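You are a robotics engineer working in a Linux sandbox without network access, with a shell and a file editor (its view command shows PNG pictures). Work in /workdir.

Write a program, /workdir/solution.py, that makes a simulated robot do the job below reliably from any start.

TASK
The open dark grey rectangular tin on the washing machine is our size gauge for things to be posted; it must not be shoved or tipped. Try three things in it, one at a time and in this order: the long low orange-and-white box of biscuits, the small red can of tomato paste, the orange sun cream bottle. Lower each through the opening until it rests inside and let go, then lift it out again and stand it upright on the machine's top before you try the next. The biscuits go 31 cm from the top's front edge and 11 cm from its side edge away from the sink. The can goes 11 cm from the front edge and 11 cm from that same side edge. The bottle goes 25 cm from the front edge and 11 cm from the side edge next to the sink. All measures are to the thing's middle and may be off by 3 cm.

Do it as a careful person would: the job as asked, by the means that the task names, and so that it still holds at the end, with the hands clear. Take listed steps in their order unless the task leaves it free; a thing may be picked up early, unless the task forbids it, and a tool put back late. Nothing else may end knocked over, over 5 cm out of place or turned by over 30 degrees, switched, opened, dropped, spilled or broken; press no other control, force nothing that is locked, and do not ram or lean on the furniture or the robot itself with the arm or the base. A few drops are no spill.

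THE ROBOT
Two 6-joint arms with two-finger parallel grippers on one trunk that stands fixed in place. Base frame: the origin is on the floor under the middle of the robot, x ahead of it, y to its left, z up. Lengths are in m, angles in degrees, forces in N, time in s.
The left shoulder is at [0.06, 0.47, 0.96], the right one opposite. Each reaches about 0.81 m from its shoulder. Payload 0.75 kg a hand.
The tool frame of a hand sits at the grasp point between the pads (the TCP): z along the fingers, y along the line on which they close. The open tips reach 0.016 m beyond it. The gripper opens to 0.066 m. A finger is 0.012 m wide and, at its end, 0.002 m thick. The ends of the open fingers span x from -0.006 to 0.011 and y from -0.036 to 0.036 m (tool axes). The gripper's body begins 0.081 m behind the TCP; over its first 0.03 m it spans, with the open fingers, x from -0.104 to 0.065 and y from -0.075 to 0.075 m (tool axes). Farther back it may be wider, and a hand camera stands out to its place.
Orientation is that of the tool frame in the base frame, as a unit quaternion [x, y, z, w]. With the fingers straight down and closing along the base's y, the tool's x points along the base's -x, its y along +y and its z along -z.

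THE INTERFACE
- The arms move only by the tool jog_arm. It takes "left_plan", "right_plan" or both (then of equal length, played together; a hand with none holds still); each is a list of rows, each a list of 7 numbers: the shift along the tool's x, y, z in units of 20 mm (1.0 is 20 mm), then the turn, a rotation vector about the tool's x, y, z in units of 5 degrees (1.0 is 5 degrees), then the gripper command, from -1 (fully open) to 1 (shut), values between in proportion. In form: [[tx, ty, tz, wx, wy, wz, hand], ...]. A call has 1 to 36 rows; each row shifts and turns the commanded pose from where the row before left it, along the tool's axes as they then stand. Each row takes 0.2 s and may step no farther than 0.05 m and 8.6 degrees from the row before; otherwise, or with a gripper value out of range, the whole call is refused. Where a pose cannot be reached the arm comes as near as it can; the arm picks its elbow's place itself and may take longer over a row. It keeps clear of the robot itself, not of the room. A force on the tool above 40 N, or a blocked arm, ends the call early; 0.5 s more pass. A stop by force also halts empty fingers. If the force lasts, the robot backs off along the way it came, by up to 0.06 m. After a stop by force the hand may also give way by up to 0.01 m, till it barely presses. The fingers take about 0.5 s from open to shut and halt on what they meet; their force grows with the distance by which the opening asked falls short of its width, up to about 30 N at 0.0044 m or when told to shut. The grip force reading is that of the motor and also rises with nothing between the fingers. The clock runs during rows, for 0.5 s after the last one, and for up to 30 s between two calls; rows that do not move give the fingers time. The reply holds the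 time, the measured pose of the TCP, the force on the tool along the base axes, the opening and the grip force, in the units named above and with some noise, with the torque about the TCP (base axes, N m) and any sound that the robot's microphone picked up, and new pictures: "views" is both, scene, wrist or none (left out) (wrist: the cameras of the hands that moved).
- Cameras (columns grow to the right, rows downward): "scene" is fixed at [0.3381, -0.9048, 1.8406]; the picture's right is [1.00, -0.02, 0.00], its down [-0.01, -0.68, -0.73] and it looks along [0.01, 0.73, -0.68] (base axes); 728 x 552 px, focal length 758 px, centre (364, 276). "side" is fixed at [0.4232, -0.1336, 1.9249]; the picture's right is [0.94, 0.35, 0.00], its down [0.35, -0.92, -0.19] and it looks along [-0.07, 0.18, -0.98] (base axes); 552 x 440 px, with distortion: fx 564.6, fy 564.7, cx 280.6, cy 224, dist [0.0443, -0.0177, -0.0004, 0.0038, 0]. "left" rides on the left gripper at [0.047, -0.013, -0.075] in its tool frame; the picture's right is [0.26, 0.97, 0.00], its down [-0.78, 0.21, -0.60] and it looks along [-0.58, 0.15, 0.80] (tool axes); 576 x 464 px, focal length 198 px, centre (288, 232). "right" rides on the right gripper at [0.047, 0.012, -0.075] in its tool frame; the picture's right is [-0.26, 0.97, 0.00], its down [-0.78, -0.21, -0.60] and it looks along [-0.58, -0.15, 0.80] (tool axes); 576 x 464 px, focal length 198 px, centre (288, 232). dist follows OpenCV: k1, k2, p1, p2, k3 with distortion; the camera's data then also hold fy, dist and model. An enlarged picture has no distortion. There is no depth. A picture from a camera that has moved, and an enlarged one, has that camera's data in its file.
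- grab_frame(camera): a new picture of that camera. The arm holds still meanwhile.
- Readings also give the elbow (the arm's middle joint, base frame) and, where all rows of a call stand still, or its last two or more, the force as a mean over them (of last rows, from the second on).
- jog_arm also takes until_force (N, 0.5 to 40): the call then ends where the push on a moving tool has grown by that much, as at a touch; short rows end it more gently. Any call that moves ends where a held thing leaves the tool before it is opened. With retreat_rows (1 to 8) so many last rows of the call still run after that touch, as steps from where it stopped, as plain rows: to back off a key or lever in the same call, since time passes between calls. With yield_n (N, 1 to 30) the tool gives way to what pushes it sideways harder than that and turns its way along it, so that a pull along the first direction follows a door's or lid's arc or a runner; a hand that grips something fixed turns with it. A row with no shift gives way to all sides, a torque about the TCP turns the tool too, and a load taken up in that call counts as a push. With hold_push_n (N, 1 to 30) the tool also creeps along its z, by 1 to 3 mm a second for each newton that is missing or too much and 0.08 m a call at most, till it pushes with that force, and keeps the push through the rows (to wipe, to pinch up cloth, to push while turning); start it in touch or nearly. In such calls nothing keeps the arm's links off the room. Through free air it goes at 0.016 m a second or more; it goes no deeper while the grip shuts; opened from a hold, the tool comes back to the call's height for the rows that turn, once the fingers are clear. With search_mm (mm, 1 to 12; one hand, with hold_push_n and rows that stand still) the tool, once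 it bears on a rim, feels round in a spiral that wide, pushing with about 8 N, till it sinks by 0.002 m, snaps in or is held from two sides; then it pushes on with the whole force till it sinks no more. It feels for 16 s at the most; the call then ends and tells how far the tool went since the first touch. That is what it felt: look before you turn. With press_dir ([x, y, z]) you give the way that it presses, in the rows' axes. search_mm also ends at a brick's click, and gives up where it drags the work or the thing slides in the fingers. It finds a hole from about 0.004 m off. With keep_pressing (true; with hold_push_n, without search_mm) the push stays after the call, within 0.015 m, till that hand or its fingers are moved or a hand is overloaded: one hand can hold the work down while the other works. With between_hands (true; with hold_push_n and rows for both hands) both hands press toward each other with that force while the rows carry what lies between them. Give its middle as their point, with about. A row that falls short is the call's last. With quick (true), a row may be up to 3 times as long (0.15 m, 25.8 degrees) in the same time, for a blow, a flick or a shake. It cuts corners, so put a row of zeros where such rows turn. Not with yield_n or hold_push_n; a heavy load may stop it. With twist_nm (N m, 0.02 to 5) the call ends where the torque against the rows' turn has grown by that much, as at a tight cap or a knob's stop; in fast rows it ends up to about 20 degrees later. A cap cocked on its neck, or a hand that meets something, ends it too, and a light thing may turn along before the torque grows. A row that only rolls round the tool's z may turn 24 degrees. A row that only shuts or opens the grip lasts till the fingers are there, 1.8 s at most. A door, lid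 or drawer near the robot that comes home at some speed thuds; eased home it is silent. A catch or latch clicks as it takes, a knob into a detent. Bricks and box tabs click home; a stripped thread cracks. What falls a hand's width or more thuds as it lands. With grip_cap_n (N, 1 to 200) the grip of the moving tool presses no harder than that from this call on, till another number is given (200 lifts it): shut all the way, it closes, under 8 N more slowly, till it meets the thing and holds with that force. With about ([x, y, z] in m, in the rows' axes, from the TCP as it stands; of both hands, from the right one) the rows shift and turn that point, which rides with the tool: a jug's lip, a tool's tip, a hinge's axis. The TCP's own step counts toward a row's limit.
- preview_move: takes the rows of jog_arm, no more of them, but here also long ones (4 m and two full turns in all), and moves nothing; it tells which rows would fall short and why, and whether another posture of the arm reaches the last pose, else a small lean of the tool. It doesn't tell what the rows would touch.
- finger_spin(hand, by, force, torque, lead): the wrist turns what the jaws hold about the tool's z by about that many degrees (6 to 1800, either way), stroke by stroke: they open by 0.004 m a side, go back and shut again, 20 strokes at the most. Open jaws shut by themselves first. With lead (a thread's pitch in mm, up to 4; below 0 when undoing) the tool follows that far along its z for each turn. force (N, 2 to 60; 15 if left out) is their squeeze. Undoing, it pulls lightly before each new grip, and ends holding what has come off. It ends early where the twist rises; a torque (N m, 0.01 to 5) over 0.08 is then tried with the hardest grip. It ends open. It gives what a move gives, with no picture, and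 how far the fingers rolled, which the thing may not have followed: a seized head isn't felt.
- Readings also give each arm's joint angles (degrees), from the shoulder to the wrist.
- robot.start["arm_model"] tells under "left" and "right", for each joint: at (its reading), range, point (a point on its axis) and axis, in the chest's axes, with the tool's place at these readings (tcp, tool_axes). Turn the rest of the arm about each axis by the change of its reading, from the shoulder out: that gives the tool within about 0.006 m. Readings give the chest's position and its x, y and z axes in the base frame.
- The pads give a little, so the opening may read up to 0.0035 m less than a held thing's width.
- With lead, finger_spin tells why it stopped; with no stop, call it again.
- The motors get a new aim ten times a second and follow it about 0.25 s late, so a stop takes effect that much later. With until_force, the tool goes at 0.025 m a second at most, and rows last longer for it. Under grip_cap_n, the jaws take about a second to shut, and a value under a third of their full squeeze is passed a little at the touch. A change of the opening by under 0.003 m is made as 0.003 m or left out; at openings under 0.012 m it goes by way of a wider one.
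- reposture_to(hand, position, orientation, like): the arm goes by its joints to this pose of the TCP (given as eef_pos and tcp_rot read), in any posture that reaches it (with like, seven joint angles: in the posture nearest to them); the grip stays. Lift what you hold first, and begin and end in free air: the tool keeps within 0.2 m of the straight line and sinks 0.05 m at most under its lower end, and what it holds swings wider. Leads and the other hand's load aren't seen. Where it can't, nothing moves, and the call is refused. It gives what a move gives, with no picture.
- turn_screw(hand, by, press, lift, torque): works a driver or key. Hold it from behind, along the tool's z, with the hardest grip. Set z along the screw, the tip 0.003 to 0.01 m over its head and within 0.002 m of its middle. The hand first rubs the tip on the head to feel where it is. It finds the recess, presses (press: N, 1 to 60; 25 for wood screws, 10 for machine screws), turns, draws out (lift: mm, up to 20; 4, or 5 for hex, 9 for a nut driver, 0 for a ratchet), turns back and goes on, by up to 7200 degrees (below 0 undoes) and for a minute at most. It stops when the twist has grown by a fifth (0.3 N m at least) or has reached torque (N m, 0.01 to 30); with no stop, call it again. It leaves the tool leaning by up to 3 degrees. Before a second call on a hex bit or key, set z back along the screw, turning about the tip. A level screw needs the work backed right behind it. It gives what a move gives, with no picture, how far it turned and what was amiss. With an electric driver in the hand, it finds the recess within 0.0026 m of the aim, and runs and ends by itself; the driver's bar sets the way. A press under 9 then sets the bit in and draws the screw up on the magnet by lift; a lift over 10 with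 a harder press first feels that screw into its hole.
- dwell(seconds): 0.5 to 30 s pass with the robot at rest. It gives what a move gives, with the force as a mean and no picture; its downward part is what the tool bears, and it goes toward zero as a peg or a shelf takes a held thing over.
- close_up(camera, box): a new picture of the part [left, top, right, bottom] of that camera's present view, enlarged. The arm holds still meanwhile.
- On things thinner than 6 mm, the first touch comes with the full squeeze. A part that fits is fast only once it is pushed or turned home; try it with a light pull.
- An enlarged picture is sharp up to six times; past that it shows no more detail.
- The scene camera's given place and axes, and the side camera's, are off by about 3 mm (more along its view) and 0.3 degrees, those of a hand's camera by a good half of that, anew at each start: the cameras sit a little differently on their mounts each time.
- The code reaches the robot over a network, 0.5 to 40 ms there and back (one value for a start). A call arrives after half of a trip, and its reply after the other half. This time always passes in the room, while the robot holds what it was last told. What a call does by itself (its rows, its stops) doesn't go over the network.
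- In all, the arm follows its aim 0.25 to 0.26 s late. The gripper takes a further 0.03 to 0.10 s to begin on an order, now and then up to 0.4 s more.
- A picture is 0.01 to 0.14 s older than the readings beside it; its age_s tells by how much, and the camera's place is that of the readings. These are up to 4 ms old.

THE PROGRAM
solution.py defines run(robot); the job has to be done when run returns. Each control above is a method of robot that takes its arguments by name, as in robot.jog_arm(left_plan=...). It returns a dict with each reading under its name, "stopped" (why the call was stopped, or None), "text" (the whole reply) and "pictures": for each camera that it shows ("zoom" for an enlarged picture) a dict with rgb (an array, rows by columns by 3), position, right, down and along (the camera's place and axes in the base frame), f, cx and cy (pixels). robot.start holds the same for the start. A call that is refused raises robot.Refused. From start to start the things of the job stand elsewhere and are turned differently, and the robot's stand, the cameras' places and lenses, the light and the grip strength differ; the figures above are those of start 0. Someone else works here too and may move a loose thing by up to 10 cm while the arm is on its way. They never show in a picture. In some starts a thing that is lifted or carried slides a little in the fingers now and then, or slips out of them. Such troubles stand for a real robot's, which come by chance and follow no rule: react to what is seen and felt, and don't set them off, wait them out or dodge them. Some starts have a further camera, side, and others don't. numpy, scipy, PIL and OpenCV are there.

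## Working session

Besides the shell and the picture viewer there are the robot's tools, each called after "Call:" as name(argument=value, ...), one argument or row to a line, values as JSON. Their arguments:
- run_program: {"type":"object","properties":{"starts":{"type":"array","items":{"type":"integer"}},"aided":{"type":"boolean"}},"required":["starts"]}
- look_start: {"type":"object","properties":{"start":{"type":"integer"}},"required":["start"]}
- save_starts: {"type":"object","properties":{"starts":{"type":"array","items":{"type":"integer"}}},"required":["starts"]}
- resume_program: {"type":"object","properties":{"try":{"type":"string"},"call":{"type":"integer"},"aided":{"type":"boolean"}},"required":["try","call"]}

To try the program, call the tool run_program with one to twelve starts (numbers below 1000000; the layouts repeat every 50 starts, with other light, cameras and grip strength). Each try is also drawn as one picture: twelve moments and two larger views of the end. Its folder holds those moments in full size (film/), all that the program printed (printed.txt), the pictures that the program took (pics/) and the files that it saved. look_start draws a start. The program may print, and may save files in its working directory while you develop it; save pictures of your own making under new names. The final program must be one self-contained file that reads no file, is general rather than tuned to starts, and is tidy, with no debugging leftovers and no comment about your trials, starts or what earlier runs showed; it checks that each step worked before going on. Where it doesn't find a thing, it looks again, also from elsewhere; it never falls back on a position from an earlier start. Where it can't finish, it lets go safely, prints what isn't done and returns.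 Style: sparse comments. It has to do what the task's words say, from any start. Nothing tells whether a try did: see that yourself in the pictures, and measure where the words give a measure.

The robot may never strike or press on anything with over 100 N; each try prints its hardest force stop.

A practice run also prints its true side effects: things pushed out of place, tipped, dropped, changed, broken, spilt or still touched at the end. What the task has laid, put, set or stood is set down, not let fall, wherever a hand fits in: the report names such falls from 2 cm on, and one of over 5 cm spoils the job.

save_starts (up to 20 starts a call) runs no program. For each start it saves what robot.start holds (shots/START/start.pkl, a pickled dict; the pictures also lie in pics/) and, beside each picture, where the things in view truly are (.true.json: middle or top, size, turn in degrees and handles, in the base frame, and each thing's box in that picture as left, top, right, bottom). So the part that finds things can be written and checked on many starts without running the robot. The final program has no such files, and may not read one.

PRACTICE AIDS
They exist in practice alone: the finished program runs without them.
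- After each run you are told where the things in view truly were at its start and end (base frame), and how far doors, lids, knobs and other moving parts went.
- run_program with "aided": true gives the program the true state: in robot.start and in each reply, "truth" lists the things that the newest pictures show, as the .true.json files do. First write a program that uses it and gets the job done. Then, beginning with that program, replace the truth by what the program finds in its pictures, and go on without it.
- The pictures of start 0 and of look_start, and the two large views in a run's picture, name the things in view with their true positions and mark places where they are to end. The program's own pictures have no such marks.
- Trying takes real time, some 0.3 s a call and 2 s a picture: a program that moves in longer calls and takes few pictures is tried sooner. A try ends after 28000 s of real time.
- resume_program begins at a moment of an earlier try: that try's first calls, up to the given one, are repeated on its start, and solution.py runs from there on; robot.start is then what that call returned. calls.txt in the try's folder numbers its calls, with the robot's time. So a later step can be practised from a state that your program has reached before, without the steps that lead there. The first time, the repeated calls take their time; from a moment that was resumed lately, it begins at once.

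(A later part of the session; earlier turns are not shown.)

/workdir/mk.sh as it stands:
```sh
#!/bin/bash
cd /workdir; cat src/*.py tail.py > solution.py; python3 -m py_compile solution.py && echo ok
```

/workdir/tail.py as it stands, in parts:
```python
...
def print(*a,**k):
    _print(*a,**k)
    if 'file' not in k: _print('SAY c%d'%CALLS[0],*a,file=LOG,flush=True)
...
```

Call:
run_program(
  starts=[17,18,20,21,22,23,24,26],
  aided=true,
)

```text
start 17: the program ran to its end; ended at 720 s after 695 calls; force stops 1, the hardest at 40 N; side effects: none; picture: runs/016_start17/film.png
truly, at the start (base frame, m): box of biscuits middle [0.392, 0.274, 0.857], turned -90.0 degrees; dark box top [0.508, 0.03, 0.824], turned 118.0 degrees; washer top top [0.504, 0.074, 0.82], turned -180.0 degrees; tin middle [0.522, -0.165, 0.855], turned -60.0 degrees; sun cream bottle middle [0.337, -0.193, 0.895], turned 85.0 degrees; biscuit tin middle [0.508, 0.03, 0.87], turned 118.0 degrees; washing machine programme dial middle [0.248, 0.059, 0.724], turned to 0.0 degrees (shut 0.0, open 315.0); washing machine no-spin key middle [0.258, -0.094, 0.695], slid to -0.0 (shut 0.0, open 0.003); washing machine cold wash key middle [0.258, -0.058, 0.695], slid to -0.0 (shut 0.0, open 0.003); washing machine start key middle [0.258, -0.13, 0.695], slid to -0.0 (shut 0.0, open 0.003); washing machine power key middle [0.258, -0.166, 0.695], slid to -0.0 (shut 0.0, open 0.003)
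truly, at the end (base frame, m): box of biscuits middle [0.577, 0.259, 0.857], turned 152.0 degrees; dark box top [0.508, 0.03, 0.824], turned 117.0 degrees; washer top top [0.504, 0.074, 0.82], turned -180.0 degrees; tin middle [0.375, 0.256, 0.855], turned 67.0 degrees; sun cream bottle middle [0.515, -0.106, 0.895], turned -148.0 degrees
truly, parts that move: washing machine programme dial turns from 0 (shut) to 315 (open) degrees: 0 at the start, 0 to 0 on the way, 0 at the end; washing machine no-spin key slides from 0 (shut) to 3 (open) mm: -0 at the start, -0 to -0 on the way, -0 at the end; washing machine cold wash key slides from 0 (shut) to 3 (open) mm: -0 at the start, -0 to -0 on the way, -0 at the end; washing machine start key slides from 0 (shut) to 3 (open) mm: -0 at the start, -0 to -0 on the way, -0 at the end; washing machine power key slides from 0 (shut) to 3 (open) mm: -0 at the start, -0 to -0 on the way, -0 at the end; washing machine soap drawer slides from 0 (shut) to 150 (open) mm: 0 at the start, 0 to 0 on the way, 0 at the end; drinking water tap lever turns from 0 (shut) to 80 (open) degrees: 0 at the start, 0 to 0 on the way, 0 at the end; washer water valve turns from 0 (shut) to 90 (open) degrees: 90 at the start, 90 to 90 on the way, 90 at the end
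Starting afresh with the biscuits: the biscuits slipped out of the fingers.
Starting afresh with the bottle: the bottle slipped out of the fingers.
All three were tried in the tin and stand at their places.

start 18: the program ran to its end; ended at 492 s after 546 calls; force stops 0; side effects: none; picture: runs/016_start18/film.png
truly, at the start (base frame, m): box of biscuits middle [0.421, 0.261, 0.857], turned -90.0 degrees; dark box top [0.51, -0.006, 0.824], turned -86.0 degrees; washer top top [0.554, 0.024, 0.82], turned 180.0 degrees; tin middle [0.338, -0.111, 0.855], turned 2.0 degrees; sun cream bottle middle [0.336, -0.197, 0.895], turned 173.0 degrees; biscuit tin middle [0.51, -0.006, 0.87], turned -86.0 degrees; washing machine programme dial middle [0.298, 0.009, 0.724], turned to 0.0 degrees (shut 0.0, open 315.0); washing machine cold wash key middle [0.308, -0.108, 0.695], slid to -0.0 (shut 0.0, open 0.003); washing machine no-spin key middle [0.308, -0.144, 0.695], slid to -0.0 (shut 0.0, open 0.003); washing machine soap drawer middle [0.373, 0.202, 0.714], slid to 0.0 (shut 0.0, open 0.15); washing machine start key middle [0.308, -0.18, 0.695], slid to -0.0 (shut 0.0, open 0.003); washing machine power key middle [0.308, -0.216, 0.695], slid to -0.0 (shut 0.0, open 0.003)
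truly, at the end (base frame, m): box of biscuits middle [0.626, 0.21, 0.857], turned -26.0 degrees; dark box top [0.51, -0.006, 0.824], turned -86.0 degrees; washer top top [0.554, 0.024, 0.82], turned 180.0 degrees; tin middle [0.425, 0.209, 0.855], turned 59.0 degrees; sun cream bottle middle [0.566, -0.152, 0.895], turned -163.0 degrees
truly, parts that move: washing machine programme dial turns from 0 (shut) to 315 (open) degrees: 0 at the start, 0 to 0 on the way, 0 at the end; washing machine cold wash key slides from 0 (shut) to 3 (open) mm: -0 at the start, -0 to -0 on the way, -0 at the end; washing machine no-spin key slides from 0 (shut) to 3 (open) mm: -0 at the start, -0 to -0 on the way, -0 at the end; washing machine soap drawer slides from 0 (shut) to 150 (open) mm: 0 at the start, 0 to 0 on the way, 0 at the end; washing machine start key slides from 0 (shut) to 3 (open) mm: -0 at the start, -0 to -0 on the way, -0 at the end; washing machine power key slides from 0 (shut) to 3 (open) mm: -0 at the start, -0 to -0 on the way, -0 at the end; drinking water tap lever turns from 0 (shut) to 80 (open) degrees: 0 at the start, 0 to 0 on the way, 0 at the end
All three were tried in the tin and stand at their places.

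start 20: the program ran to its end; ended at 575 s after 563 calls; force stops 0; side effects: none; picture: runs/016_start20/film.png
truly, at the start (base frame, m): box of biscuits middle [0.46, 0.299, 0.857], turned -90.0 degrees; dark box top [0.412, 0.037, 0.824], turned 15.0 degrees; washer top top [0.554, 0.074, 0.82], turned -180.0 degrees; tin middle [0.582, -0.139, 0.855], turned -50.0 degrees; sun cream bottle middle [0.361, -0.137, 0.895], turned 59.0 degrees; biscuit tin middle [0.412, 0.037, 0.87], turned 15.0 degrees; washing machine programme dial middle [0.298, 0.059, 0.724], turned to 0.0 degrees (shut 0.0, open 315.0); washing machine soap drawer middle [0.373, 0.252, 0.714], slid to 0.0 (shut 0.0, open 0.15); washing machine cold wash key middle [0.308, -0.058, 0.695], slid to -0.0 (shut 0.0, open 0.003); washing machine no-spin key middle [0.308, -0.094, 0.695], slid to -0.0 (shut 0.0, open 0.003); washing machine start key middle [0.308, -0.13, 0.695], slid to -0.0 (shut 0.0, open 0.003); washing machine power key middle [0.308, -0.166, 0.695], slid to -0.0 (shut 0.0, open 0.003)
truly, at the end (base frame, m): box of biscuits middle [0.616, 0.253, 0.857], turned -7.0 degrees; dark box top [0.412, 0.036, 0.824], turned 16.0 degrees; washer top top [0.554, 0.074, 0.82], turned -180.0 degrees; tin middle [0.423, 0.255, 0.855], turned 20.0 degrees; sun cream bottle middle [0.561, -0.107, 0.895], turned 39.0 degrees; biscuit tin middle [0.412, 0.036, 0.87], turned 16.0 degrees
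truly, parts that move: washing machine programme dial turns from 0 (shut) to 315 (open) degrees: 0 at the start, 0 to 0 on the way, 0 at the end; washing machine soap drawer slides from 0 (shut) to 150 (open) mm: 0 at the start, 0 to 0 on the way, 0 at the end; washing machine cold wash key slides from 0 (shut) to 3 (open) mm: -0 at the start, -0 to -0 on the way, -0 at the end; washing machine no-spin key slides from 0 (shut) to 3 (open) mm: -0 at the start, -0 to -0 on the way, -0 at the end; washing machine start key slides from 0 (shut) to 3 (open) mm: -0 at the start, -0 to -0 on the way, -0 at the end; washing machine power key slides from 0 (shut) to 3 (open) mm: -0 at the start, -0 to -0 on the way, -0 at the end; drinking water tap lever turns from 0 (shut) to 80 (open) degrees: 0 at the start, 0 to 0 on the way, 0 at the end; washer water valve turns from 0 (shut) to 90 (open) degrees: 90 at the start, 90 to 90 on the way, 90 at the end
Starting afresh with the biscuits: the biscuits slipped out of the fingers.
All three were tried in the tin and stand at their places.

start 21: the program ran to its end; ended at 496 s after 502 calls; force stops 0; side effects: none; picture: runs/016_start21/film.png
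truly, at the start (base frame, m): box of biscuits middle [0.55, 0.239, 0.857], turned -90.0 degrees; dark box top [0.491, 0.029, 0.824], turned 171.0 degrees; washer top top [0.554, 0.074, 0.82], turned 180.0 degrees; tin middle [0.544, -0.128, 0.855], turned 20.0 degrees; sun cream bottle middle [0.437, -0.148, 0.895], turned -118.0 degrees; biscuit tin middle [0.491, 0.029, 0.87], turned 171.0 degrees; washing machine programme dial middle [0.298, 0.059, 0.724], turned to 0.0 degrees (shut 0.0, open 315.0); washing machine cold wash key middle [0.308, -0.058, 0.695], slid to -0.0 (shut 0.0, open 0.003); washing machine no-spin key middle [0.308, -0.094, 0.695], slid to -0.0 (shut 0.0, open 0.003); washing machine start key middle [0.308, -0.13, 0.695], slid to -0.0 (shut 0.0, open 0.003); washing machine power key middle [0.308, -0.166, 0.695], slid to -0.0 (shut 0.0, open 0.003)
truly, at the end (base frame, m): box of biscuits middle [0.625, 0.256, 0.857], turned -35.0 degrees; dark box top [0.491, 0.029, 0.824], turned 171.0 degrees; washer top top [0.554, 0.074, 0.82], turned 180.0 degrees; tin middle [0.426, 0.254, 0.855], turned -177.0 degrees; sun cream bottle middle [0.564, -0.104, 0.895], turned -89.0 degrees
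truly, parts that move: washing machine programme dial turns from 0 (shut) to 315 (open) degrees: 0 at the start, 0 to 0 on the way, 0 at the end; washing machine cold wash key slides from 0 (shut) to 3 (open) mm: -0 at the start, -0 to -0 on the way, -0 at the end; washing machine no-spin key slides from 0 (shut) to 3 (open) mm: -0 at the start, -0 to -0 on the way, -0 at the end; washing machine start key slides from 0 (shut) to 3 (open) mm: -0 at the start, -0 to -0 on the way, -0 at the end; washing machine power key slides from 0 (shut) to 3 (open) mm: -0 at the start, -0 to -0 on the way, -0 at the end; washing machine soap drawer slides from 0 (shut) to 150 (open) mm: 0 at the start, 0 to 0 on the way, 0 at the end; drinking water tap lever turns from 0 (shut) to 80 (open) degrees: 0 at the start, 0 to 0 on the way, 0 at the end; washer water valve turns from 0 (shut) to 90 (open) degrees: 90 at the start, 90 to 90 on the way, 90 at the end
All three were tried in the tin and stand at their places.

start 22: the program ran to its end; ended at 662 s after 302 calls; force stops 0; side effects: none; picture: runs/016_start22/film.png
truly, at the start (base frame, m): box of biscuits middle [0.507, 0.351, 0.857], turned -90.0 degrees; dark box top [0.337, 0.194, 0.824], turned 179.0 degrees; washer top top [0.504, 0.125, 0.82], turned -180.0 degrees; tin middle [0.454, -0.037, 0.855], turned 114.0 degrees; sun cream bottle middle [0.335, -0.077, 0.895], turned 124.0 degrees; biscuit tin middle [0.337, 0.194, 0.87], turned 179.0 degrees; drinking water tap lever middle [0.535, -0.37, 0.926], turned to 0.0 degrees (shut 0.0, open 80.0)
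truly, at the end (base frame, m): box of biscuits middle [0.562, 0.217, 0.845], turned -15.0 degrees; dark box top [0.337, 0.194, 0.824], turned 179.0 degrees; washer top top [0.504, 0.125, 0.82], turned -180.0 degrees; tin middle [0.454, -0.037, 0.855], turned 114.0 degrees; sun cream bottle middle [0.335, -0.077, 0.895], turned 124.0 degrees; biscuit tin middle [0.337, 0.194, 0.87], turned 179.0 degrees
truly, parts that move: drinking water tap lever turns from 0 (shut) to 80 (open) degrees: 0 at the start, 0 to 0 on the way, 0 at the end; washing machine programme dial turns from 0 (shut) to 315 (open) degrees: 0 at the start, 0 to 0 on the way, 0 at the end; washing machine power key slides from 0 (shut) to 3 (open) mm: -0 at the start, -0 to -0 on the way, -0 at the end; washer water valve turns from 0 (shut) to 90 (open) degrees: 90 at the start, 90 to 90 on the way, 90 at the end; washing machine soap drawer slides from 0 (shut) to 150 (open) mm: 0 at the start, 0 to 0 on the way, 0 at the end
Starting afresh with the biscuits: things stand otherwise than planned for.
Starting afresh with the biscuits: the biscuits slipped out of the fingers.
Starting afresh with the biscuits: no safe way to take the biscuits.
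Starting afresh with the biscuits: no safe way to take the biscuits.
Starting afresh with the biscuits: no safe way to take the biscuits.
Starting afresh with the biscuits: no safe way to take the biscuits.
Starting afresh with the biscuits: no safe way to take the biscuits.
Starting afresh with the biscuits: no safe way to take the biscuits.
Starting afresh with the biscuits: no safe way to take the biscuits.
Starting afresh with the biscuits: no safe way to take the biscuits.
Starting afresh with the biscuits: no safe way to take the biscuits.
Not done: the biscuits isn't at its place.
Not done: the can wasn't tried in the tin.
Not done: the bottle wasn't tried in the tin.

start 23: the program ran to its end; ended at 473 s after 508 calls; force stops 0; side effects: none; picture: runs/016_start23/film.png
truly, at the start (base frame, m): box of biscuits middle [0.425, 0.322, 0.857], turned -90.0 degrees; dark box top [0.542, 0.084, 0.824], turned 81.0 degrees; washer top top [0.504, 0.124, 0.82], turned 180.0 degrees; tin middle [0.388, 0.027, 0.855], turned 170.0 degrees; sun cream bottle middle [0.352, -0.101, 0.895], turned 11.0 degrees; biscuit tin middle [0.542, 0.084, 0.87], turned 81.0 degrees; washing machine soap drawer middle [0.323, 0.302, 0.714], slid to 0.0 (shut 0.0, open 0.15); washing machine programme dial middle [0.248, 0.109, 0.724], turned to 0.0 degrees (shut 0.0, open 315.0); box of cocoa middle [0.681, 0.12, 0.877], turned 180.0 degrees
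truly, at the end (base frame, m): box of biscuits middle [0.576, 0.306, 0.857], turned -20.0 degrees; dark box top [0.542, 0.084, 0.824], turned 81.0 degrees; washer top top [0.504, 0.124, 0.82], turned 180.0 degrees; tin middle [0.377, 0.305, 0.855], turned 178.0 degrees; sun cream bottle middle [0.514, -0.056, 0.895], turned 14.0 degrees
truly, parts that move: washing machine soap drawer slides from 0 (shut) to 150 (open) mm: 0 at the start, 0 to 0 on the way, 0 at the end; washing machine programme dial turns from 0 (shut) to 315 (open) degrees: 0 at the start, 0 to 0 on the way, 0 at the end; drinking water tap lever turns from 0 (shut) to 80 (open) degrees: 0 at the start, 0 to 0 on the way, 0 at the end; washing machine cold wash key slides from 0 (shut) to 3 (open) mm: -0 at the start, -0 to -0 on the way, -0 at the end; washing machine no-spin key slides from 0 (shut) to 3 (open) mm: -0 at the start, -0 to -0 on the way, -0 at the end; washing machine start key slides from 0 (shut) to 3 (open) mm: -0 at the start, -0 to -0 on the way, -0 at the end; washing machine power key slides from 0 (shut) to 3 (open) mm: -0 at the start, -0 to -0 on the way, -0 at the end; washer water valve turns from 0 (shut) to 90 (open) degrees: 90 at the start, 90 to 90 on the way, 90 at the end
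All three were tried in the tin and stand at their places.

start 24: the program ran to its end; ended at 732 s after 533 calls; force stops 0; side effects: none; picture: runs/016_start24/film.png
truly, at the start (base frame, m): box of biscuits middle [0.455, 0.334, 0.857], turned -90.0 degrees; dark box top [0.418, 0.078, 0.824], turned 92.0 degrees; washer top top [0.504, 0.124, 0.82], turned 180.0 degrees; tin middle [0.542, -0.14, 0.855], turned -55.0 degrees; sun cream bottle middle [0.312, -0.114, 0.895], turned -95.0 degrees; biscuit tin middle [0.418, 0.078, 0.87], turned 92.0 degrees; washing machine programme dial middle [0.248, 0.109, 0.724], turned to 0.0 degrees (shut 0.0, open 315.0); washing machine soap drawer middle [0.323, 0.302, 0.714], slid to 0.0 (shut 0.0, open 0.15); washing machine cold wash key middle [0.258, -0.008, 0.695], slid to -0.0 (shut 0.0, open 0.003); drinking water tap lever middle [0.535, -0.37, 0.926], turned to 0.0 degrees (shut 0.0, open 80.0)
truly, at the end (base frame, m): box of biscuits middle [0.573, 0.302, 0.857], turned 166.0 degrees; dark box top [0.414, 0.074, 0.824], turned 92.0 degrees; washer top top [0.504, 0.124, 0.82], turned 180.0 degrees; tin middle [0.402, 0.049, 0.851], turned -39.0 degrees; sun cream bottle middle [0.312, -0.114, 0.895], turned -95.0 degrees; biscuit tin middle [0.414, 0.074, 0.87], turned 92.0 degrees
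truly, parts that move: washing machine programme dial turns from 0 (shut) to 315 (open) degrees: 0 at the start, 0 to 0 on the way, 0 at the end; washing machine soap drawer slides from 0 (shut) to 150 (open) mm: 0 at the start, 0 to 0 on the way, 0 at the end; washing machine cold wash key slides from 0 (shut) to 3 (open) mm: -0 at the start, -0 to -0 on the way, -0 at the end; drinking water tap lever turns from 0 (shut) to 80 (open) degrees: 0 at the start, 0 to 0 on the way, 0 at the end; washing machine power key slides from 0 (shut) to 3 (open) mm: -0 at the start, -0 to -0 on the way, -0 at the end; washer water valve turns from 0 (shut) to 90 (open) degrees: 90 at the start, 90 to 90 on the way, 90 at the end
Starting afresh with the biscuits: things stand otherwise than planned for.
Starting afresh with the can: the can slipped out of the fingers.
Starting afresh with the can: no safe way to take the can.
Starting afresh with the can: no safe way to take the can.
Starting afresh with the can: no safe way to take the can.
Starting afresh with the can: no safe way to take the can.
Starting afresh with the can: no safe way to take the can.
Starting afresh with the can: no safe way to take the can.
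Starting afresh with the can: no safe way to take the can.
Starting afresh with the can: no safe way to take the can.
Starting afresh with the can: no safe way to take the can.
Not done: the can isn't at its place.
Not done: the bottle wasn't tried in the tin.

start 26: the program ran to its end; ended at 302 s after 256 calls; force stops 0; side effects: none; picture: runs/016_start26/film.png
truly, at the start (base frame, m): box of biscuits middle [0.479, 0.305, 0.857], turned -90.0 degrees; dark box top [0.425, 0.096, 0.824], turned -87.0 degrees; washer top top [0.554, 0.125, 0.82], turned -180.0 degrees; tin middle [0.583, 0.023, 0.855], turned 153.0 degrees; sun cream bottle middle [0.336, -0.092, 0.895], turned 138.0 degrees; biscuit tin middle [0.425, 0.096, 0.87], turned -87.0 degrees; drinking water tap lever middle [0.585, -0.37, 0.926], turned to 0.0 degrees (shut 0.0, open 80.0); washing machine soap drawer middle [0.373, 0.302, 0.714], slid to 0.0 (shut 0.0, open 0.15); washing machine programme dial middle [0.298, 0.11, 0.724], turned to 0.0 degrees (shut 0.0, open 315.0)
truly, at the end (base frame, m): box of biscuits middle [0.62, 0.303, 0.857], turned -26.0 degrees; dark box top [0.425, 0.095, 0.824], turned -87.0 degrees; washer top top [0.554, 0.125, 0.82], turned -180.0 degrees; tin middle [0.395, -0.041, 0.855], turned -133.0 degrees; sun cream bottle middle [0.336, -0.092, 0.895], turned 138.0 degrees; biscuit tin middle [0.425, 0.095, 0.87], turned -87.0 degrees; washing machine programme dial middle [0.298, 0.11, 0.724], turned to 0.0 degrees (shut 0.0, open 315.0); drinking water tap lever middle [0.585, -0.37, 0.926], turned to 0.0 degrees (shut 0.0, open 80.0); box of cocoa middle [0.76, 0.081, 0.877], turned -180.0 degrees; washing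 machine soap drawer middle [0.373, 0.302, 0.714], slid to 0.0 (shut 0.0, open 0.15)
truly, parts that move: drinking water tap lever turns from 0 (shut) to 80 (open) degrees: 0 at the start, 0 to 0 on the way, 0 at the end; washing machine soap drawer slides from 0 (shut) to 150 (open) mm: 0 at the start, 0 to 0 on the way, 0 at the end; washing machine programme dial turns from 0 (shut) to 315 (open) degrees: 0 at the start, 0 to 0 on the way, 0 at the end; washing machine no-spin key slides from 0 (shut) to 3 (open) mm: -0 at the start, -0 to -0 on the way, -0 at the end; washing machine cold wash key slides from 0 (shut) to 3 (open) mm: -0 at the start, -0 to -0 on the way, -0 at the end; washing machine start key slides from 0 (shut) to 3 (open) mm: -0 at the start, -0 to -0 on the way, -0 at the end; washing machine power key slides from 0 (shut) to 3 (open) mm: -0 at the start, -0 to -0 on the way, -0 at the end; washer water valve turns from 0 (shut) to 90 (open) degrees: 90 at the start, 90 to 90 on the way, 90 at the end
                                                                                                                                                                                                                 ~~~~^^^^^
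  File "solution.py", line 1462, in taus
    return tuple(-np.linalg.solve(J,(J@J.T+.0025*np.eye(3))@np.array(r[s.hand+'_wrist_force']))[1:])
                  ~~~~~~~~~~~~~~~^^^^^^^^^^^^^^^^^^^^^^^^^^^^^^^^^^^^^^^^^^^^^^^^^^^^^^^^^^^^^^
    r = gufunc(a, b, signature=signature)
    raise LinAlgError("Singular matrix")
numpy.linalg.LinAlgError: Singular matrix
```

```bash
cd /workdir && python3 summ.py 016 | cut -c1-220 | grep -v "no safe way" | head -70; echo; grep -n "slipped" -B14 runs/016_start22/log.txt | cut -c1-230; echo; grep -n "slipped" -B14 runs/016_start24/log.txt | cut -c1-230
```

```text
== 016_start17 stops 1 lean err [3.7 2.9 2.8] xy 4.9 bis>tL17 bis>gL15 bis>gL19 can>hR2 can>tL8 can>gL8 bot>tR5 bot>gR4 bot>gR4
!! call 133 stopped in row 1 (left hand): the held thing left the tool; the commanded pose is now th
SAY c133 Starting afresh with the biscuits: the biscuits slipped out of the fingers. (look 16)
SAY c603 Starting afresh with the bottle: the bottle slipped out of the fingers. (look 72)
== 016_start18 stops 0 lean err [1.6 1.3 1.1] xy 2.1 bis>tL19 bis>gL19 can>tR14 can>hR12 can>gL1 bot>tR4 bot>gR3
== 016_start20 stops 0 lean err [4.  3.4 3.2] xy 16.6 bis>tL12 bis>tL12 bis>gL13 can>tR8 can>gL1 bot>tR3 bot>gR3
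!! call 51 stopped in row 3 (left hand): the held thing left the tool; the commanded pose is now the
SAY c51 Starting afresh with the biscuits: the biscuits slipped out of the fingers. (look 6)
== 016_start21 stops 0 lean err [3.  2.1 1.5] xy 5.6 bis>tL15 bis>gL16 can>tR17 can>gL6 bot>tR4 bot>gR4
== 016_start22 stops 0 lean err [0.4 0.3 0.3] xy 1.2 bis>tL11 bis>tL11 bis>gL11 bis>gL3657 bis>gL3658 bis>gL3659 bis>gL3659 bis>gL3660 bis>gL3661 bis>gL3661 bis>gL3661 bis>gL3662
SAY c26 Starting afresh with the biscuits: things stand otherwise than planned for. (look 3)
!! call 146 stopped in row 3 (left hand): the held thing left the tool; the commanded pose is now th
SAY c146 Starting afresh with the biscuits: the biscuits slipped out of the fingers. (look 18)
SAY c302 Not done: the biscuits isn't at its place. (look 45)
SAY c302 Not done: the can wasn't tried in the tin. (look 45)
SAY c302 Not done: the bottle wasn't tried in the tin. (look 45)
== 016_start23 stops 0 lean err [3.7 3.6 3.4] xy 7.3 bis>tL18 bis>gL16 can>tL4 can>gL4 bot>tL3 bot>gL5
== 016_start24 stops 0 lean err [1.7 1.2 1.1] xy 2.0 bis>tL12 bis>tL12 bis>gL12 can>hR8 can>tL4 can>gL1 can>gL3642 can>gL3641 can>gL3640 can>gL3649 can>gL3650 can>gL3653 can>gL3651 can>gL3644 can>gL3641
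SAY c32 Starting afresh with the biscuits: things stand otherwise than planned for. (look 4)
!! call 374 stopped in row 1 (left hand): the held thing left the tool; the commanded pose is now th
SAY c374 Starting afresh with the can: the can slipped out of the fingers. (look 45)
   tin moved by look 46: ([0.414, 0.074, 0.87], 92.0)
SAY c533 Not done: the can isn't at its place. (look 72)
SAY c533 Not done: the bottle wasn't tried in the tin. (look 72)
== 016_start26 stops 0 lean err [3.  2.2 1.1] xy 3.4 bis>tL11 bis>gL12 can>hR12 can>tL7
SAY c256                                                                                                                                                                                                                  ~~

125-    c132 t168.2 l n1 tcp [343.1 193.6 919.3] lag [ -0.9   3.8 -15.9   1.8   1.3  -0.1] str 0.426 w 47.8 gf 15 F 12 q 11.9 102.4 tau 4.7 -3.2 P -16
126-  crept to 28.0 (25.0) in 2, off [ 1.  -0.6 -0.  -0.   0.1  0. ]
127-LOOK 17 c136 t169.3 cpu 0.2 left [-0.2  0.2 -0.1  0.  -0.1 -0. ] 18/0.92  G[al 1 lev 22 roll -1.3 pitch -1.0] | top 21/0.74 | tin 14/0.93 e(1 0 -0 0.6d) | bis* 14/0.83 e(0 1 -2 -0.2d tilt 2/0) | can 10/0.91 e(0 -1 0) | bot 11/
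128-     clear 21.0 true tin [0.337, 0.194, 0.87] 179.0
129-  creep from 28.7 to 110.0
130-    c137 t170.5 l n1 tcp [343.4 193.4 944.4] lag [  0.2   3.2 -16.4   1.8   1.2   0.1] str 0.437 w 47.8 gf 15 F 12 q 10.1 99.6 tau 4.8 -3.2 P -16
131-    c138 t171.5 l n1 tcp [343.2 193.3 969.1] lag [  1.1   2.4 -16.7   1.9   1.2   0.1] str 0.448 w 47.8 gf 14 F 12 q 8.7 96.6 tau 4.9 -3.4 P -17
132-    c139 t172.4 l n1 tcp [342.6 193.6 994.5] lag [  1.3   2.  -16.3   1.9   1.3   0. ] str 0.460 w 47.8 gf 15 F 12 q 7.6 93.1 tau 4.8 -3.4 P -16
133-    c140 t173.2 l n1 tcp [ 342.1  193.7 1004.7] lag [  1.2   1.6 -15.8   2.1   1.4   0.1] str 0.464 w 47.8 gf 15 F 11 q 7.2 91.6 tau 4.8 -3.3 P -16
134-  crept to 113.4 (110.0) in 4, off [ 0.  -0.5 -0.   0.2  0.1  0.1]
135-LOOK 18 c144 t174.2 cpu 0.2 left [ 0.2  0.5 -0.  -0.1 -0.1  0. ] 16/0.92  G[al 1 lev 21 roll -2.2 pitch -0.8] | top 22/0.74 | tin 13/0.94 e(1 0 -0 0.5d) | bis* 18/0.87 e(0 2 -2 -0.4d tilt 3/0) | can 11/0.91 e(-0 -1 0) | bot 13
136-     clear 76.4 true tin [0.337, 0.194, 0.87] 179.0
137-   !! call 146 stopped in row 3 (left hand): the held thing left the tool; the commanded pose is now the measured one ['heard: thud']
138-    c146 t184.2 l n39 tcp [ 573.9  304.8 1037.5] lag [0. 0. 0. 0. 0. 0.] str 0.596 w 25.8 gf 0 F 17 q 40.9 32.0 tau 0.6 1.6 P -4
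139:SAY c146 Starting afresh with the biscuits: the biscuits slipped out of the fingers.

350-    c364 t354.4 l n1 tcp [420.6  83.5 882. ] lag [ 1.4 -2.2  6.4 -0.8 -0.5  0.2] str 0.540 w 61.9 gf 0 F 9 q 39.5 64.5 tau -1.9 2.2 P 4
351-  crept to 0.7 (0.0) in 4, off [ 0.   0.8 -0.  -0.2 -0.  -0. ]
352-    c365 t356.6 l n7 tcp [420.6  83.7 881.9] lag [ 1.4 -2.   6.3 -0.6 -0.4  0.1] str 0.540 w 52.0 gf 33 F 11 q 39.6 64.5 tau -2.4 -0.5 P 4
353-  creep from 0.0 to 25.0
354-    c366 t357.5 l n1 tcp [419.9  84.3 886.6] lag [ -2.8   2.5 -16.6   1.4   1.3   0.1] str 0.544 w 52.0 gf 33 F 13 q 39.5 63.7 tau 3.5 -3.5 P -18
355-    c367 t358.2 l n1 tcp [420.7  83.1 902.8] lag [ -2.6   2.  -23.9   2.1   1.8   0.1] str 0.551 w 52.0 gf 33 F 10 q 39.5 60.6 tau 4.3 -2.9 P -20
356-    c368 t358.9 l n1 tcp [421.   82.9 909.2] lag [ -2.5   1.6 -24.6   2.3   1.8   0.1] str 0.551 w 52.0 gf 33 F 10 q 39.0 60.3 tau 5.2 -3.2 P -23
357-  crept to 27.3 (25.0) in 3, off [ 0.4 -0.8 -0.   0.7  0.4 -0. ]
358-LOOK 45 c372 t360.0 cpu 0.2 left [ 0.1  0.2  0.1 -0.   0.1  0. ] 14/0.98  G[al 0 lev 12 roll -0.1 pitch 2.2] | top 18/0.98 | tin 13/0.91 e(-7 4 -0 0.2d) | bis 16/0.96 e(-7 4 0 0.7d) | can* 2/0.83 e(-8 5 1 tilt 1/1) | bot 10/0.
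359-     clear 32.0 true tin [0.418, 0.078, 0.87] 92.0
360-  creep from 28.1 to 106.0
361-    c373 t361.2 l n1 tcp [421.2  82.6 936.3] lag [ -1.9   0.7 -22.5   1.9   1.5   0.1] str 0.558 w 52.9 gf 0 F 8 q 37.6 57.5 tau 4.2 -2.5 P -20
362-   !! call 374 stopped in row 1 (left hand): the held thing left the tool; the commanded pose is now the measured one []
363-    c374 t362.4 l n1 tcp [421.9  82.3 949.1] lag [0. 0. 0. 0. 0. 0.] str 0.561 w 0.0 gf 25 F 1 q 37.2 55.7 tau 0.5 -0.4 P -6
364:SAY c374 Starting afresh with the can: the can slipped out of the fingers.
```

```bash
cd /workdir && tail -32 runs/016_start26/log.txt | cut -c1-230 | head -22
```

```text
    try: _run(SPY)
         ~~~~^^^^^
  File "solution.py", line 1415, in run
    if not all(job.gauge(name) for name in GOALS):
           ~~~^^^^^^^^^^^^^^^^^^^^^^^^^^^^^^^^^^^
  File "solution.py", line 1415, in <genexpr>
    if not all(job.gauge(name) for name in GOALS):
               ~~~~~~~~~^^^^^^
  File "solution.py", line 1399, in gauge
    self.take(move)
    ~~~~~~~~~^^^^^^
  File "solution.py", line 1264, in take
    arm.travel(grasp(), depth + 0.05)
    ~~~~~~~~~~^^^^^^^^^^^^^^^^^^^^^^^
  File "solution.py", line 1117, in travel
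    if not any(self.play(self.route(goal, hover)) for _ in range(5)):
           ~~~^^^^^^^^^^^^^^^^^^^^^^^^^^^^^^^^^^^^^^^^^^^^^^^^^^^^^^
  File "solution.py", line 1117, in <genexpr>
    if not any(self.play(self.route(goal, hover)) for _ in range(5)):
               ~~~~~~~~~^^^^^^^^^^^^^^^^^^^^^^^^^
  File "solution.py", line 1468, in play
    log('    c%d t%.1f %s n%d tcp'%(CALLS[0],CLOCK[0],s.hand[0],len(aims)),s.pose()[:3,3]*1e3,'lag',gap(s.reading,s.aim)*U,'str %.3f w %.1f gf %.0f'%(s.link.stretch(s.aim),s.world.width[s.hand]*1e3,r[s.hand+'_grip_force']),'F %.0f
```

View /workdir/runs/016_start22/film.png

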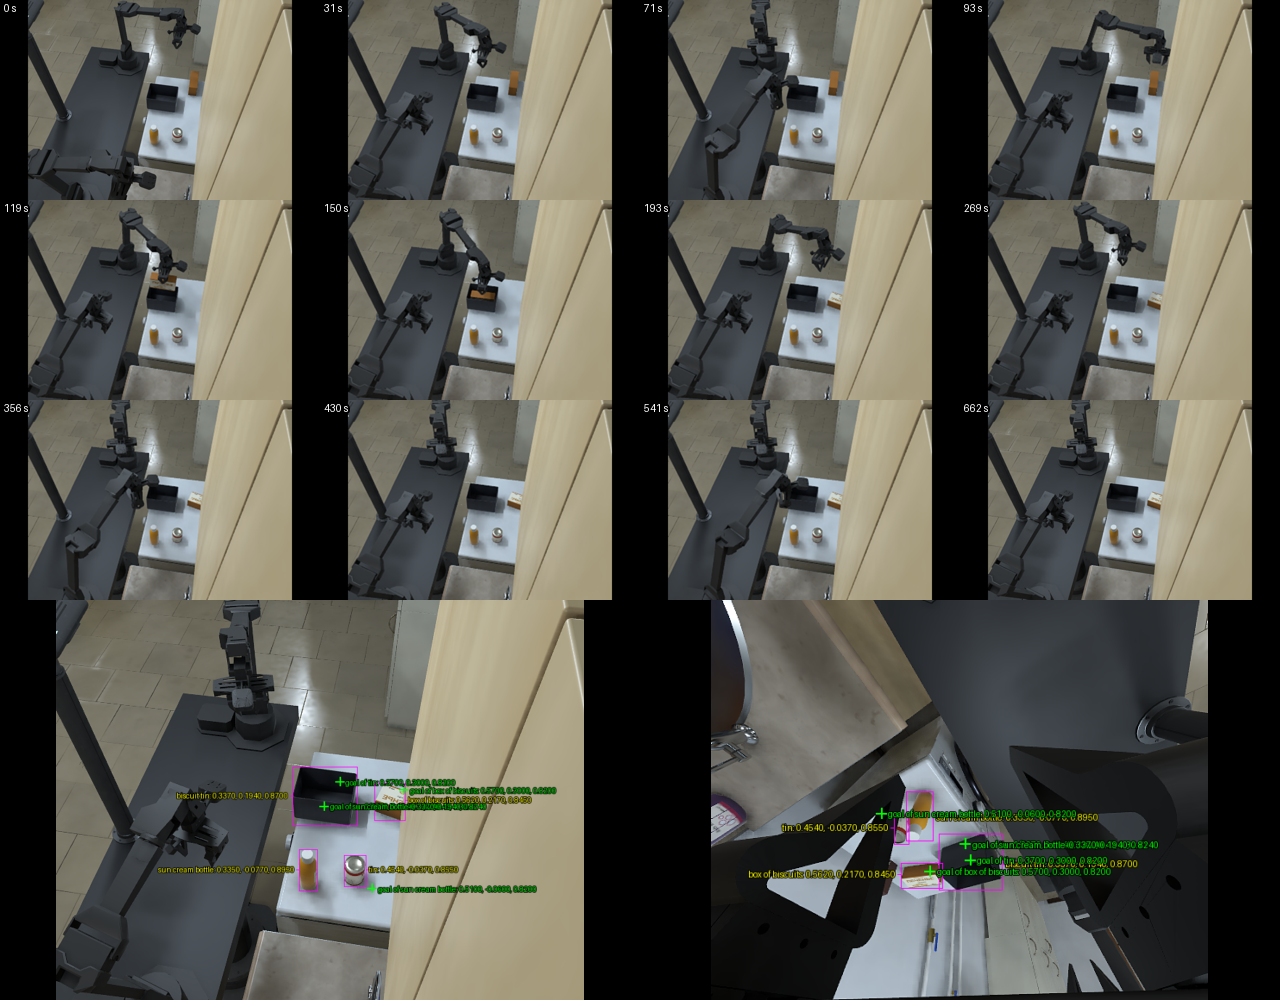

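```bash
cd /workdir && ls runs/016_start24 && sed -n 368,378p runs/016_start24/calls.txt | cut -c1-200; for d in runs/01[2-6]*; do grep -B3 "slipped" $d/log.txt | grep -v "^LOOK\|clear\|--" | cut -c1-175 | sed "s#^#${d:5} #"; done; tail -42 runs/016_start26/log.txt | head -12 | cut -c1-200
```

```text
calls.txt
film
film.png
log.txt
looks.pkl
pics
printed.txt
solution.py
368 358.9 s jog_arm
369 360.0 s dwell
370 360.0 s close_up
371 360.0 s close_up
372 360.1 s grab_frame
373 361.2 s jog_arm
374 362.4 s jog_arm
375 363.7 s jog_arm
376 364.4 s jog_arm
377 372.2 s jog_arm
378 374.3 s jog_arm
012_start15    !! call 316 stopped in row 8 (left hand): the held thing left the tool; the commanded pose is now the measured one ['heard: thud']
012_start15     c316 t310.3 l n41 tcp [ 349.    10.8 1019.3] lag [0. 0. 0. 0. 0. 0.] str 0.560 w 0.0 gf 26 F 23 q 29.4 56.2 tau 2.8 1.8
012_start15 SAY c316 Setback with the can: the can slipped out of the fingers
013_start2     c468 t406.1 r n1 tcp [ 378.2 -180.3  929. ] lag [ -3.3  -3.3 -16.8  -1.2   2.1  -0.3] str 0.402 w 43.5 gf 33 F 11 q 7.4 108.9 tau 4.2 -3.0 P -16
013_start2     c469 t407.1 r n1 tcp [ 382.2 -178.1  956.8] lag [ -1.3  -2.4 -14.   -1.1   1.7  -0.3] str 0.413 w 45.5 gf 0 F 9 q 5.6 105.8 tau 3.3 -2.8 P -14
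013_start2   crept to 29.0 (25.0) in 2, off [ 2.1  1.  -0.  -0.2 -0.  -0. ]
013_start2 SAY c470 Starting afresh with the bottle: the bottle slipped out of the fingers.
013_start3     c348 t365.1 l n1 tcp [408.1  41.8 960.2] lag [ -0.2   0.  -25.1   2.1   1.5  -0.1] str 0.602 w 54.4 gf 0 F 8 q 53.1 24.6 tau 4.2 -2.4 P -20
013_start3    !! call 349 stopped in row 1 (left hand): the held thing left the tool; the commanded pose is now the measured one []
013_start3     c349 t366.4 l n1 tcp [407.3  43.2 982.4] lag [0. 0. 0. 0. 0. 0.] str 0.602 w 0.0 gf 26 F 26 q 51.6 23.2 tau -1.3 -2.6 P -2
013_start3 SAY c349 Starting afresh with the can: the can slipped out of the fingers.
013_start6     c396 t372.4 l n1 tcp [380.4 254.3 957.3] lag [ 0.8  0.2 10.9 -0.9 -1.2  0.1] str 0.458 w 45.4 gf 0 F 6 q 13.7 92.9 tau -2.0 1.9 P 4
013_start6    !! call 397 stopped in row 1 (left hand): the held thing left the tool; the commanded pose is now the measured one []
013_start6     c397 t373.2 l n1 tcp [380.3 254.  954.2] lag [0. 0. 0. 0. 0. 0.] str 0.458 w 0.0 gf 19 F 7 q 14.0 93.2 tau 0.6 -1.7 P -4
013_start6 SAY c397 Starting afresh with the can: the can slipped out of the fingers.
014_start4     c133 t149.5 l n1 tcp [365.7  91.5 968.9] lag [  0.2  -0.2 -23.8   2.2   1.8   0.2] str 0.543 w 48.3 gf 14 F 12 q 29.8 64.4 tau 6.0 -3.8 P -24
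014_start4    !! call 134 stopped in row 2 (left hand): the held thing left the tool; the commanded pose is now the measured one []
014_start4     c134 t151.5 l n1 tcp [ 365.    91.7 1000.4] lag [0. 0. 0. 0. 0. 0.] str 0.552 w 10.5 gf 0 F 6 q 28.8 60.1 tau -0.2 -0.7 P -3
014_start4 SAY c134 Starting afresh with the biscuits: the biscuits slipped out of the fingers.
015_start16     c284 t288.8 l n1 tcp [353.  118.3 885.8] lag [ -0.4   3.8 -19.9   2.3   1.1   0. ] str 0.462 w 52.9 gf 33 F 11 q 24.0 91.9 tau 5.2 -2.9 P -19
015_start16     c285 t289.5 l n1 tcp [354.9 116.1 912. ] lag [  0.8   2.2 -17.3   1.9   0.6   0.5] str 0.470 w 54.5 gf 0 F 8 q 22.0 89.6 tau 3.8 -2.4 P -15
015_start16   crept to 30.6 (25.0) in 2, off [ 1.2 -1.5 -0.  -0.1 -0.3  0.5]
015_start16 SAY c286 Starting afresh with the can: the can slipped out of the fingers.
015_start16     c344 t375.3 l n1 tcp [362.2 115.5 934.3] lag [  1.    2.1 -21.1   2.    1.    0.1] str 0.518 w 53.7 gf 32 F 11 q 28.9 74.1 tau 5.8 -3.1 P -21
015_start16    !! call 345 stopped in row 1 (left hand): the held thing left the tool; the commanded pose is now the measured one []
015_start16     c345 t377.0 l n1 tcp [363.  114.2 964.8] lag [0. 0. 0. 0. 0. 0.] str 0.527 w 0.0 gf 26 F 12 q 27.7 70.1 tau 0.4 1.8 P -2
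015_start16 SAY c345 Starting afresh with the can: the can slipped out of the fingers.
016_start17   creep from 26.8 to 116.0
016_start17    !! call 133 stopped in row 1 (left hand): the held thing left the tool; the commanded pose is now the measured one []
016_start17     c133 t153.6 l n1 tcp [501.9  46.6 951.8] lag [0. 0. 0. 0. 0. 0.] str 0.601 w 20.1 gf 0 F 18 q 53.5 25.9 tau 1.2 1.5 P -8
016_start17 SAY c133 Starting afresh with the biscuits: the biscuits slipped out of the fingers.
016_start17   creep from 28.7 to -3.0
016_start17     c602 t619.0 r n1 tcp [ 512.3 -109.5  959.8] lag [ -0.3   1.2 -11.1  -0.1   1.3   0.3] str 0.516 w 34.5 gf 3 F 22 q 29.3 74.0 tau 2.0 2.8 P -8
016_start17     c603 t619.8 r n1 tcp [ 514.5 -108.2  964. ] lag [ 0.3  2.2  1.1  0.6  0.9 -0.4] str 0.513 w 28.8 gf 32 F 20 q 28.7 74.6 tau -2.5 4.7 P 10
016_start17 SAY c603 Starting afresh with the bottle: the bottle slipped out of the fingers.
016_start20    !! call 51 stopped in row 3 (left hand): the held thing left the tool; the commanded pose is now the measured one []
016_start20     c51 t89.7 l n61 tcp [455.4 303.2 950.6] lag [0. 0. 0. 0. 0. 0.] str 0.488 w 16.3 gf 0 F 7 q 20.2 83.7 tau -0.3 -1.3 P -3
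016_start20 SAY c51 Starting afresh with the biscuits: the biscuits slipped out of the fingers.
016_start22    !! call 146 stopped in row 3 (left hand): the held thing left the tool; the commanded pose is now the measured one ['heard: thud']
016_start22     c146 t184.2 l n39 tcp [ 573.9  304.8 1037.5] lag [0. 0. 0. 0. 0. 0.] str 0.596 w 25.8 gf 0 F 17 q 40.9 32.0 tau 0.6 1.6 P -4
016_start22 SAY c146 Starting afresh with the biscuits: the biscuits slipped out of the fingers.
016_start24     c373 t361.2 l n1 tcp [421.2  82.6 936.3] lag [ -1.9   0.7 -22.5   1.9   1.5   0.1] str 0.558 w 52.9 gf 0 F 8 q 37.6 57.5 tau 4.2 -2.5 P -20
016_start24    !! call 374 stopped in row 1 (left hand): the held thing left the tool; the commanded pose is now the measured one []
016_start24     c374 t362.4 l n1 tcp [421.9  82.3 949.1] lag [0. 0. 0. 0. 0. 0.] str 0.561 w 0.0 gf 25 F 1 q 37.2 55.7 tau 0.5 -0.4 P -6
016_start24 SAY c374 Starting afresh with the can: the can slipped out of the fingers.
    return tuple(-np.linalg.solve(J,(J@J.T+.0025*np.eye(3))@np.array(r[s.hand+'_wrist_force']))[1:])
                  ~~~~~~~~~~~~~~~^^^^^^^^^^^^^^^^^^^^^^^^^^^^^^^^^^^^^^^^^^^^^^^^^^^^^^^^^^^^^^
    r = gufunc(a, b, signature=signature)
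    raise LinAlgError("Singular matrix")
numpy.linalg.LinAlgError: Singular matrix

Traceback (most recent call last):
  File "solution.py", line 1508, in run
    try: _run(SPY)
         ~~~~^^^^^
```

```bash
cd /workdir && cat > solution.py <<'EOF'
import time, numpy as np
def run(robot):
    def show(r):
        T=r.get('truth') or []
        T=T.get('things',[]) if isinstance(T,dict) else T
        print(r.get('time_s'), r.get('left_grip_width'), r.get('left_grip_force'), r.get('left_eef_pos'), [(t['name'],t['centre'],t.get('yaw'),t.get('tilt')) for t in T if t['name'] in('tin','biscuit tin')])
    show(robot.start)
    r=robot.jog_arm(left_plan=[[0,0,-1.25,0,0,0,1]],grip_cap_n=200,views='wrist'); show(r)
    for k in range(14):
        show(robot.grab_frame(camera='left')); time.sleep(0.04)
EOF
```

```text
(no output)
```

Call:
resume_program(
  try="016_start24",
  call=372,
  aided=true,
)

```text
start 24: the program ran to its end; ended at 362 s after 15 calls; force stops 0; side effects: none; picture: runs/017_start24/film.png
truly, at the start (base frame, m): box of biscuits middle [0.455, 0.334, 0.857], turned -90.0 degrees; dark box top [0.418, 0.078, 0.824], turned 92.0 degrees; washer top top [0.504, 0.124, 0.82], turned 180.0 degrees; tin middle [0.542, -0.14, 0.855], turned -55.0 degrees; sun cream bottle middle [0.312, -0.114, 0.895], turned -95.0 degrees; biscuit tin middle [0.418, 0.078, 0.87], turned 92.0 degrees; washing machine programme dial middle [0.248, 0.109, 0.724], turned to 0.0 degrees (shut 0.0, open 315.0); washing machine soap drawer middle [0.323, 0.302, 0.714], slid to 0.0 (shut 0.0, open 0.15); washing machine cold wash key middle [0.258, -0.008, 0.695], slid to -0.0 (shut 0.0, open 0.003); drinking water tap lever middle [0.535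, -0.37, 0.926], turned to 0.0 degrees (shut 0.0, open 80.0)
truly, at the end (base frame, m): box of biscuits middle [0.573, 0.302, 0.857], turned 166.0 degrees; dark box top [0.418, 0.077, 0.824], turned 92.0 degrees; washer top top [0.504, 0.124, 0.82], turned 180.0 degrees; tin middle [0.399, 0.038, 0.864], turned 43.0 degrees; sun cream bottle middle [0.312, -0.114, 0.895], turned -95.0 degrees; biscuit tin middle [0.418, 0.077, 0.87], turned 92.0 degrees; washing machine programme dial middle [0.248, 0.109, 0.724], turned to 0.0 degrees (shut 0.0, open 315.0); box of cocoa middle [0.71, 0.063, 0.877], turned 180.0 degrees; washing machine soap drawer middle [0.323, 0.302, 0.714], slid to 0.0 (shut 0.0, open 0.15)
truly, parts that move: washing machine programme dial turns from 0 (shut) to 315 (open) degrees: 0 at the start, 0 to 0 on the way, 0 at the end; washing machine soap drawer slides from 0 (shut) to 150 (open) mm: 0 at the start, 0 to 0 on the way, 0 at the end; washing machine cold wash key slides from 0 (shut) to 3 (open) mm: -0 at the start, -0 to -0 on the way, -0 at the end; drinking water tap lever turns from 0 (shut) to 80 (open) degrees: 0 at the start, 0 to 0 on the way, 0 at the end; washer water valve turns from 0 (shut) to 90 (open) degrees: 90 at the start, 90 to 90 on the way, 90 at the end
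360.1 0.052 33.2 [0.4266, 0.0731, 0.9091] [('tin', [0.427, 0.078, 0.887], 28.0, 1), ('biscuit tin', [0.418, 0.078, 0.87], 92.0, 0)]
360.8 0.0526 0.1 [0.4261, 0.0738, 0.9342] [('tin', [0.426, 0.079, 0.892], 28.0, 0), ('biscuit tin', [0.418, 0.078, 0.87], 92.0, 0)]
None None None None [('tin', [0.426, 0.079, 0.872], 28.0, 0), ('biscuit tin', [0.418, 0.078, 0.87], 92.0, 0)]
None None None None [('tin', [0.423, 0.063, 0.866], 28.0, 17), ('biscuit tin', [0.418, 0.078, 0.87], 92.0, 0)]
None None None None [('tin', [0.422, 0.053, 0.868], 26.0, 30), ('biscuit tin', [0.418, 0.078, 0.87], 92.0, 0)]
None None None None [('tin', [0.421, 0.048, 0.868], 24.0, 37), ('biscuit tin', [0.418, 0.078, 0.87], 92.0, 0)]
None None None None [('tin', [0.42, 0.045, 0.868], 22.0, 42), ('biscuit tin', [0.418, 0.078, 0.87], 92.0, 0)]
None None None None [('tin', [0.419, 0.04, 0.868], 19.0, 48), ('biscuit tin', [0.418, 0.077, 0.87], 92.0, 0)]
None None None None [('tin', [0.417, 0.039, 0.867], 20.0, 51), ('biscuit tin', [0.418, 0.077, 0.87], 92.0, 0)]
None None None None [('tin', [0.416, 0.039, 0.867], 20.0, 51), ('biscuit tin', [0.418, 0.077, 0.87], 92.0, 0)]
None None None None [('tin', [0.414, 0.039, 0.867], 21.0, 52), ('biscuit tin', [0.418, 0.077, 0.87], 92.0, 0)]
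None None None None [('tin', [0.413, 0.039, 0.867], 22.0, 52), ('biscuit tin', [0.418, 0.077, 0.87], 92.0, 0)]
None None None None [('tin', [0.411, 0.039, 0.867], 23.0, 53), ('biscuit tin', [0.418, 0.077, 0.87], 92.0, 0)]
None None None None [('tin', [0.409, 0.039, 0.866], 25.0, 55), ('biscuit tin', [0.418, 0.077, 0.87], 92.0, 0)]
None None None None [('tin', [0.406, 0.038, 0.865], 29.0, 58), ('biscuit tin', [0.418, 0.077, 0.87], 92.0, 0)]
None None None None [('tin', [0.399, 0.038, 0.864], 40.0, 63), ('biscuit tin', [0.418, 0.077, 0.87], 92.0, 0)]
```

```bash
cd /workdir && ./mk.sh && grep -n "PLAN" runs/016_start26/log.txt && awk '/PLAN/{n++} n>=4' runs/016_start26/log.txt | head -8 | cut -c1-220; tail -5 runs/016_start26/calls.txt; grep -B6 "PLAN.*can tin" runs/016_start26/log.txt | cut -c1-220
```

```text
ok
12:PLAN c18 t50 biscuits tin left cost 11.4 roll 1 pitch 1 depth 17
95:PLAN c104 t130 biscuits goal left cost 12.1 roll 0 pitch 0 depth 17
169:PLAN c180 t189 can halfway right cost 11.8 roll 1 pitch 49 depth 17
236:PLAN c251 t270 can tin left cost 6.9 roll -1 pitch 10 depth 19
PLAN c251 t270 can tin left cost 6.9 roll -1 pitch 10 depth 19
    c253 t285.3 r n63 tcp [ 126.9 -224.2 1145.7] lag [ 2.2  4.2 -4.1 -1.1 -0.1  0.2] str 0.461 w 66.0 gf 0 F 15 q -17.4 92.0 tau 2.2 1.9 P -3
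    c254 t286.5 l n3 tcp [ 122.7  228.5 1149.3] lag [-1.7 -0.1 -0.2  0.5 -0.9  0.1] str 0.470 w 66.0 gf 0 F 1 q -16.3 89.7 tau 0.3 0.0 P -1
SAY c256                                                                                                                                                                                                                  ~~
  File "solution.py", line 1462, in taus
    return tuple(-np.linalg.solve(J,(J@J.T+.0025*np.eye(3))@np.array(r[s.hand+'_wrist_force']))[1:])
                  ~~~~~~~~~~~~~~~^^^^^^^^^^^^^^^^^^^^^^^^^^^^^^^^^^^^^^^^^^^^^^^^^^^^^^^^^^^^^^
252 279.4 s jog_arm
253 285.3 s jog_arm
254 286.5 s jog_arm
255 294.3 s jog_arm
256 302.0 s jog_arm
    c245 t267.3 r n1 tcp [398.3 -42.9 902.7] lag [ -0.3  -2.1 -28.5  -2.2   1.8  -0.4] str 0.588 w 66.0 gf 0 F 8 q 58.4 39.1 tau 4.0 -2.3 P -18
    c246 t268.3 r n1 tcp [399.4 -42.  928. ] lag [  0.6  -1.6 -28.3  -2.5   1.8  -0.4] str 0.593 w 66.0 gf 0 F 7 q 57.8 35.3 tau 3.8 -2.2 P -17
    c247 t269.2 r n1 tcp [398.3 -41.8 951.8] lag [  0.1  -1.1 -27.8  -2.2   1.7  -0.1] str 0.597 w 66.0 gf 0 F 9 q 57.1 32.3 tau 4.4 -1.6 P -19
  crept to 73.5 (70.0) in 4, off [-0.3  0.6 -0.   0.   0.1  0.3]
LOOK 29 c251 t270.2 cpu 0.1 right [ 0.1 -0.9  0.9  0.1  0.2 -0.2] 16/0.82  | top 16/0.98 | tin 13/0.92 e(-2 3 -0 0.5d) | bis 23/0.92 e(-3 1 1 0.4d) | can 6/0.92 e(-2 2 -0) | bot 6/0.62 e(-3 2 -0) | coc 18/0.92 e(-2 2 0 -
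     clear 17.6 true tin [0.425, 0.095, 0.87] -87.0
PLAN c251 t270 can tin left cost 6.9 roll -1 pitch 10 depth 19
```

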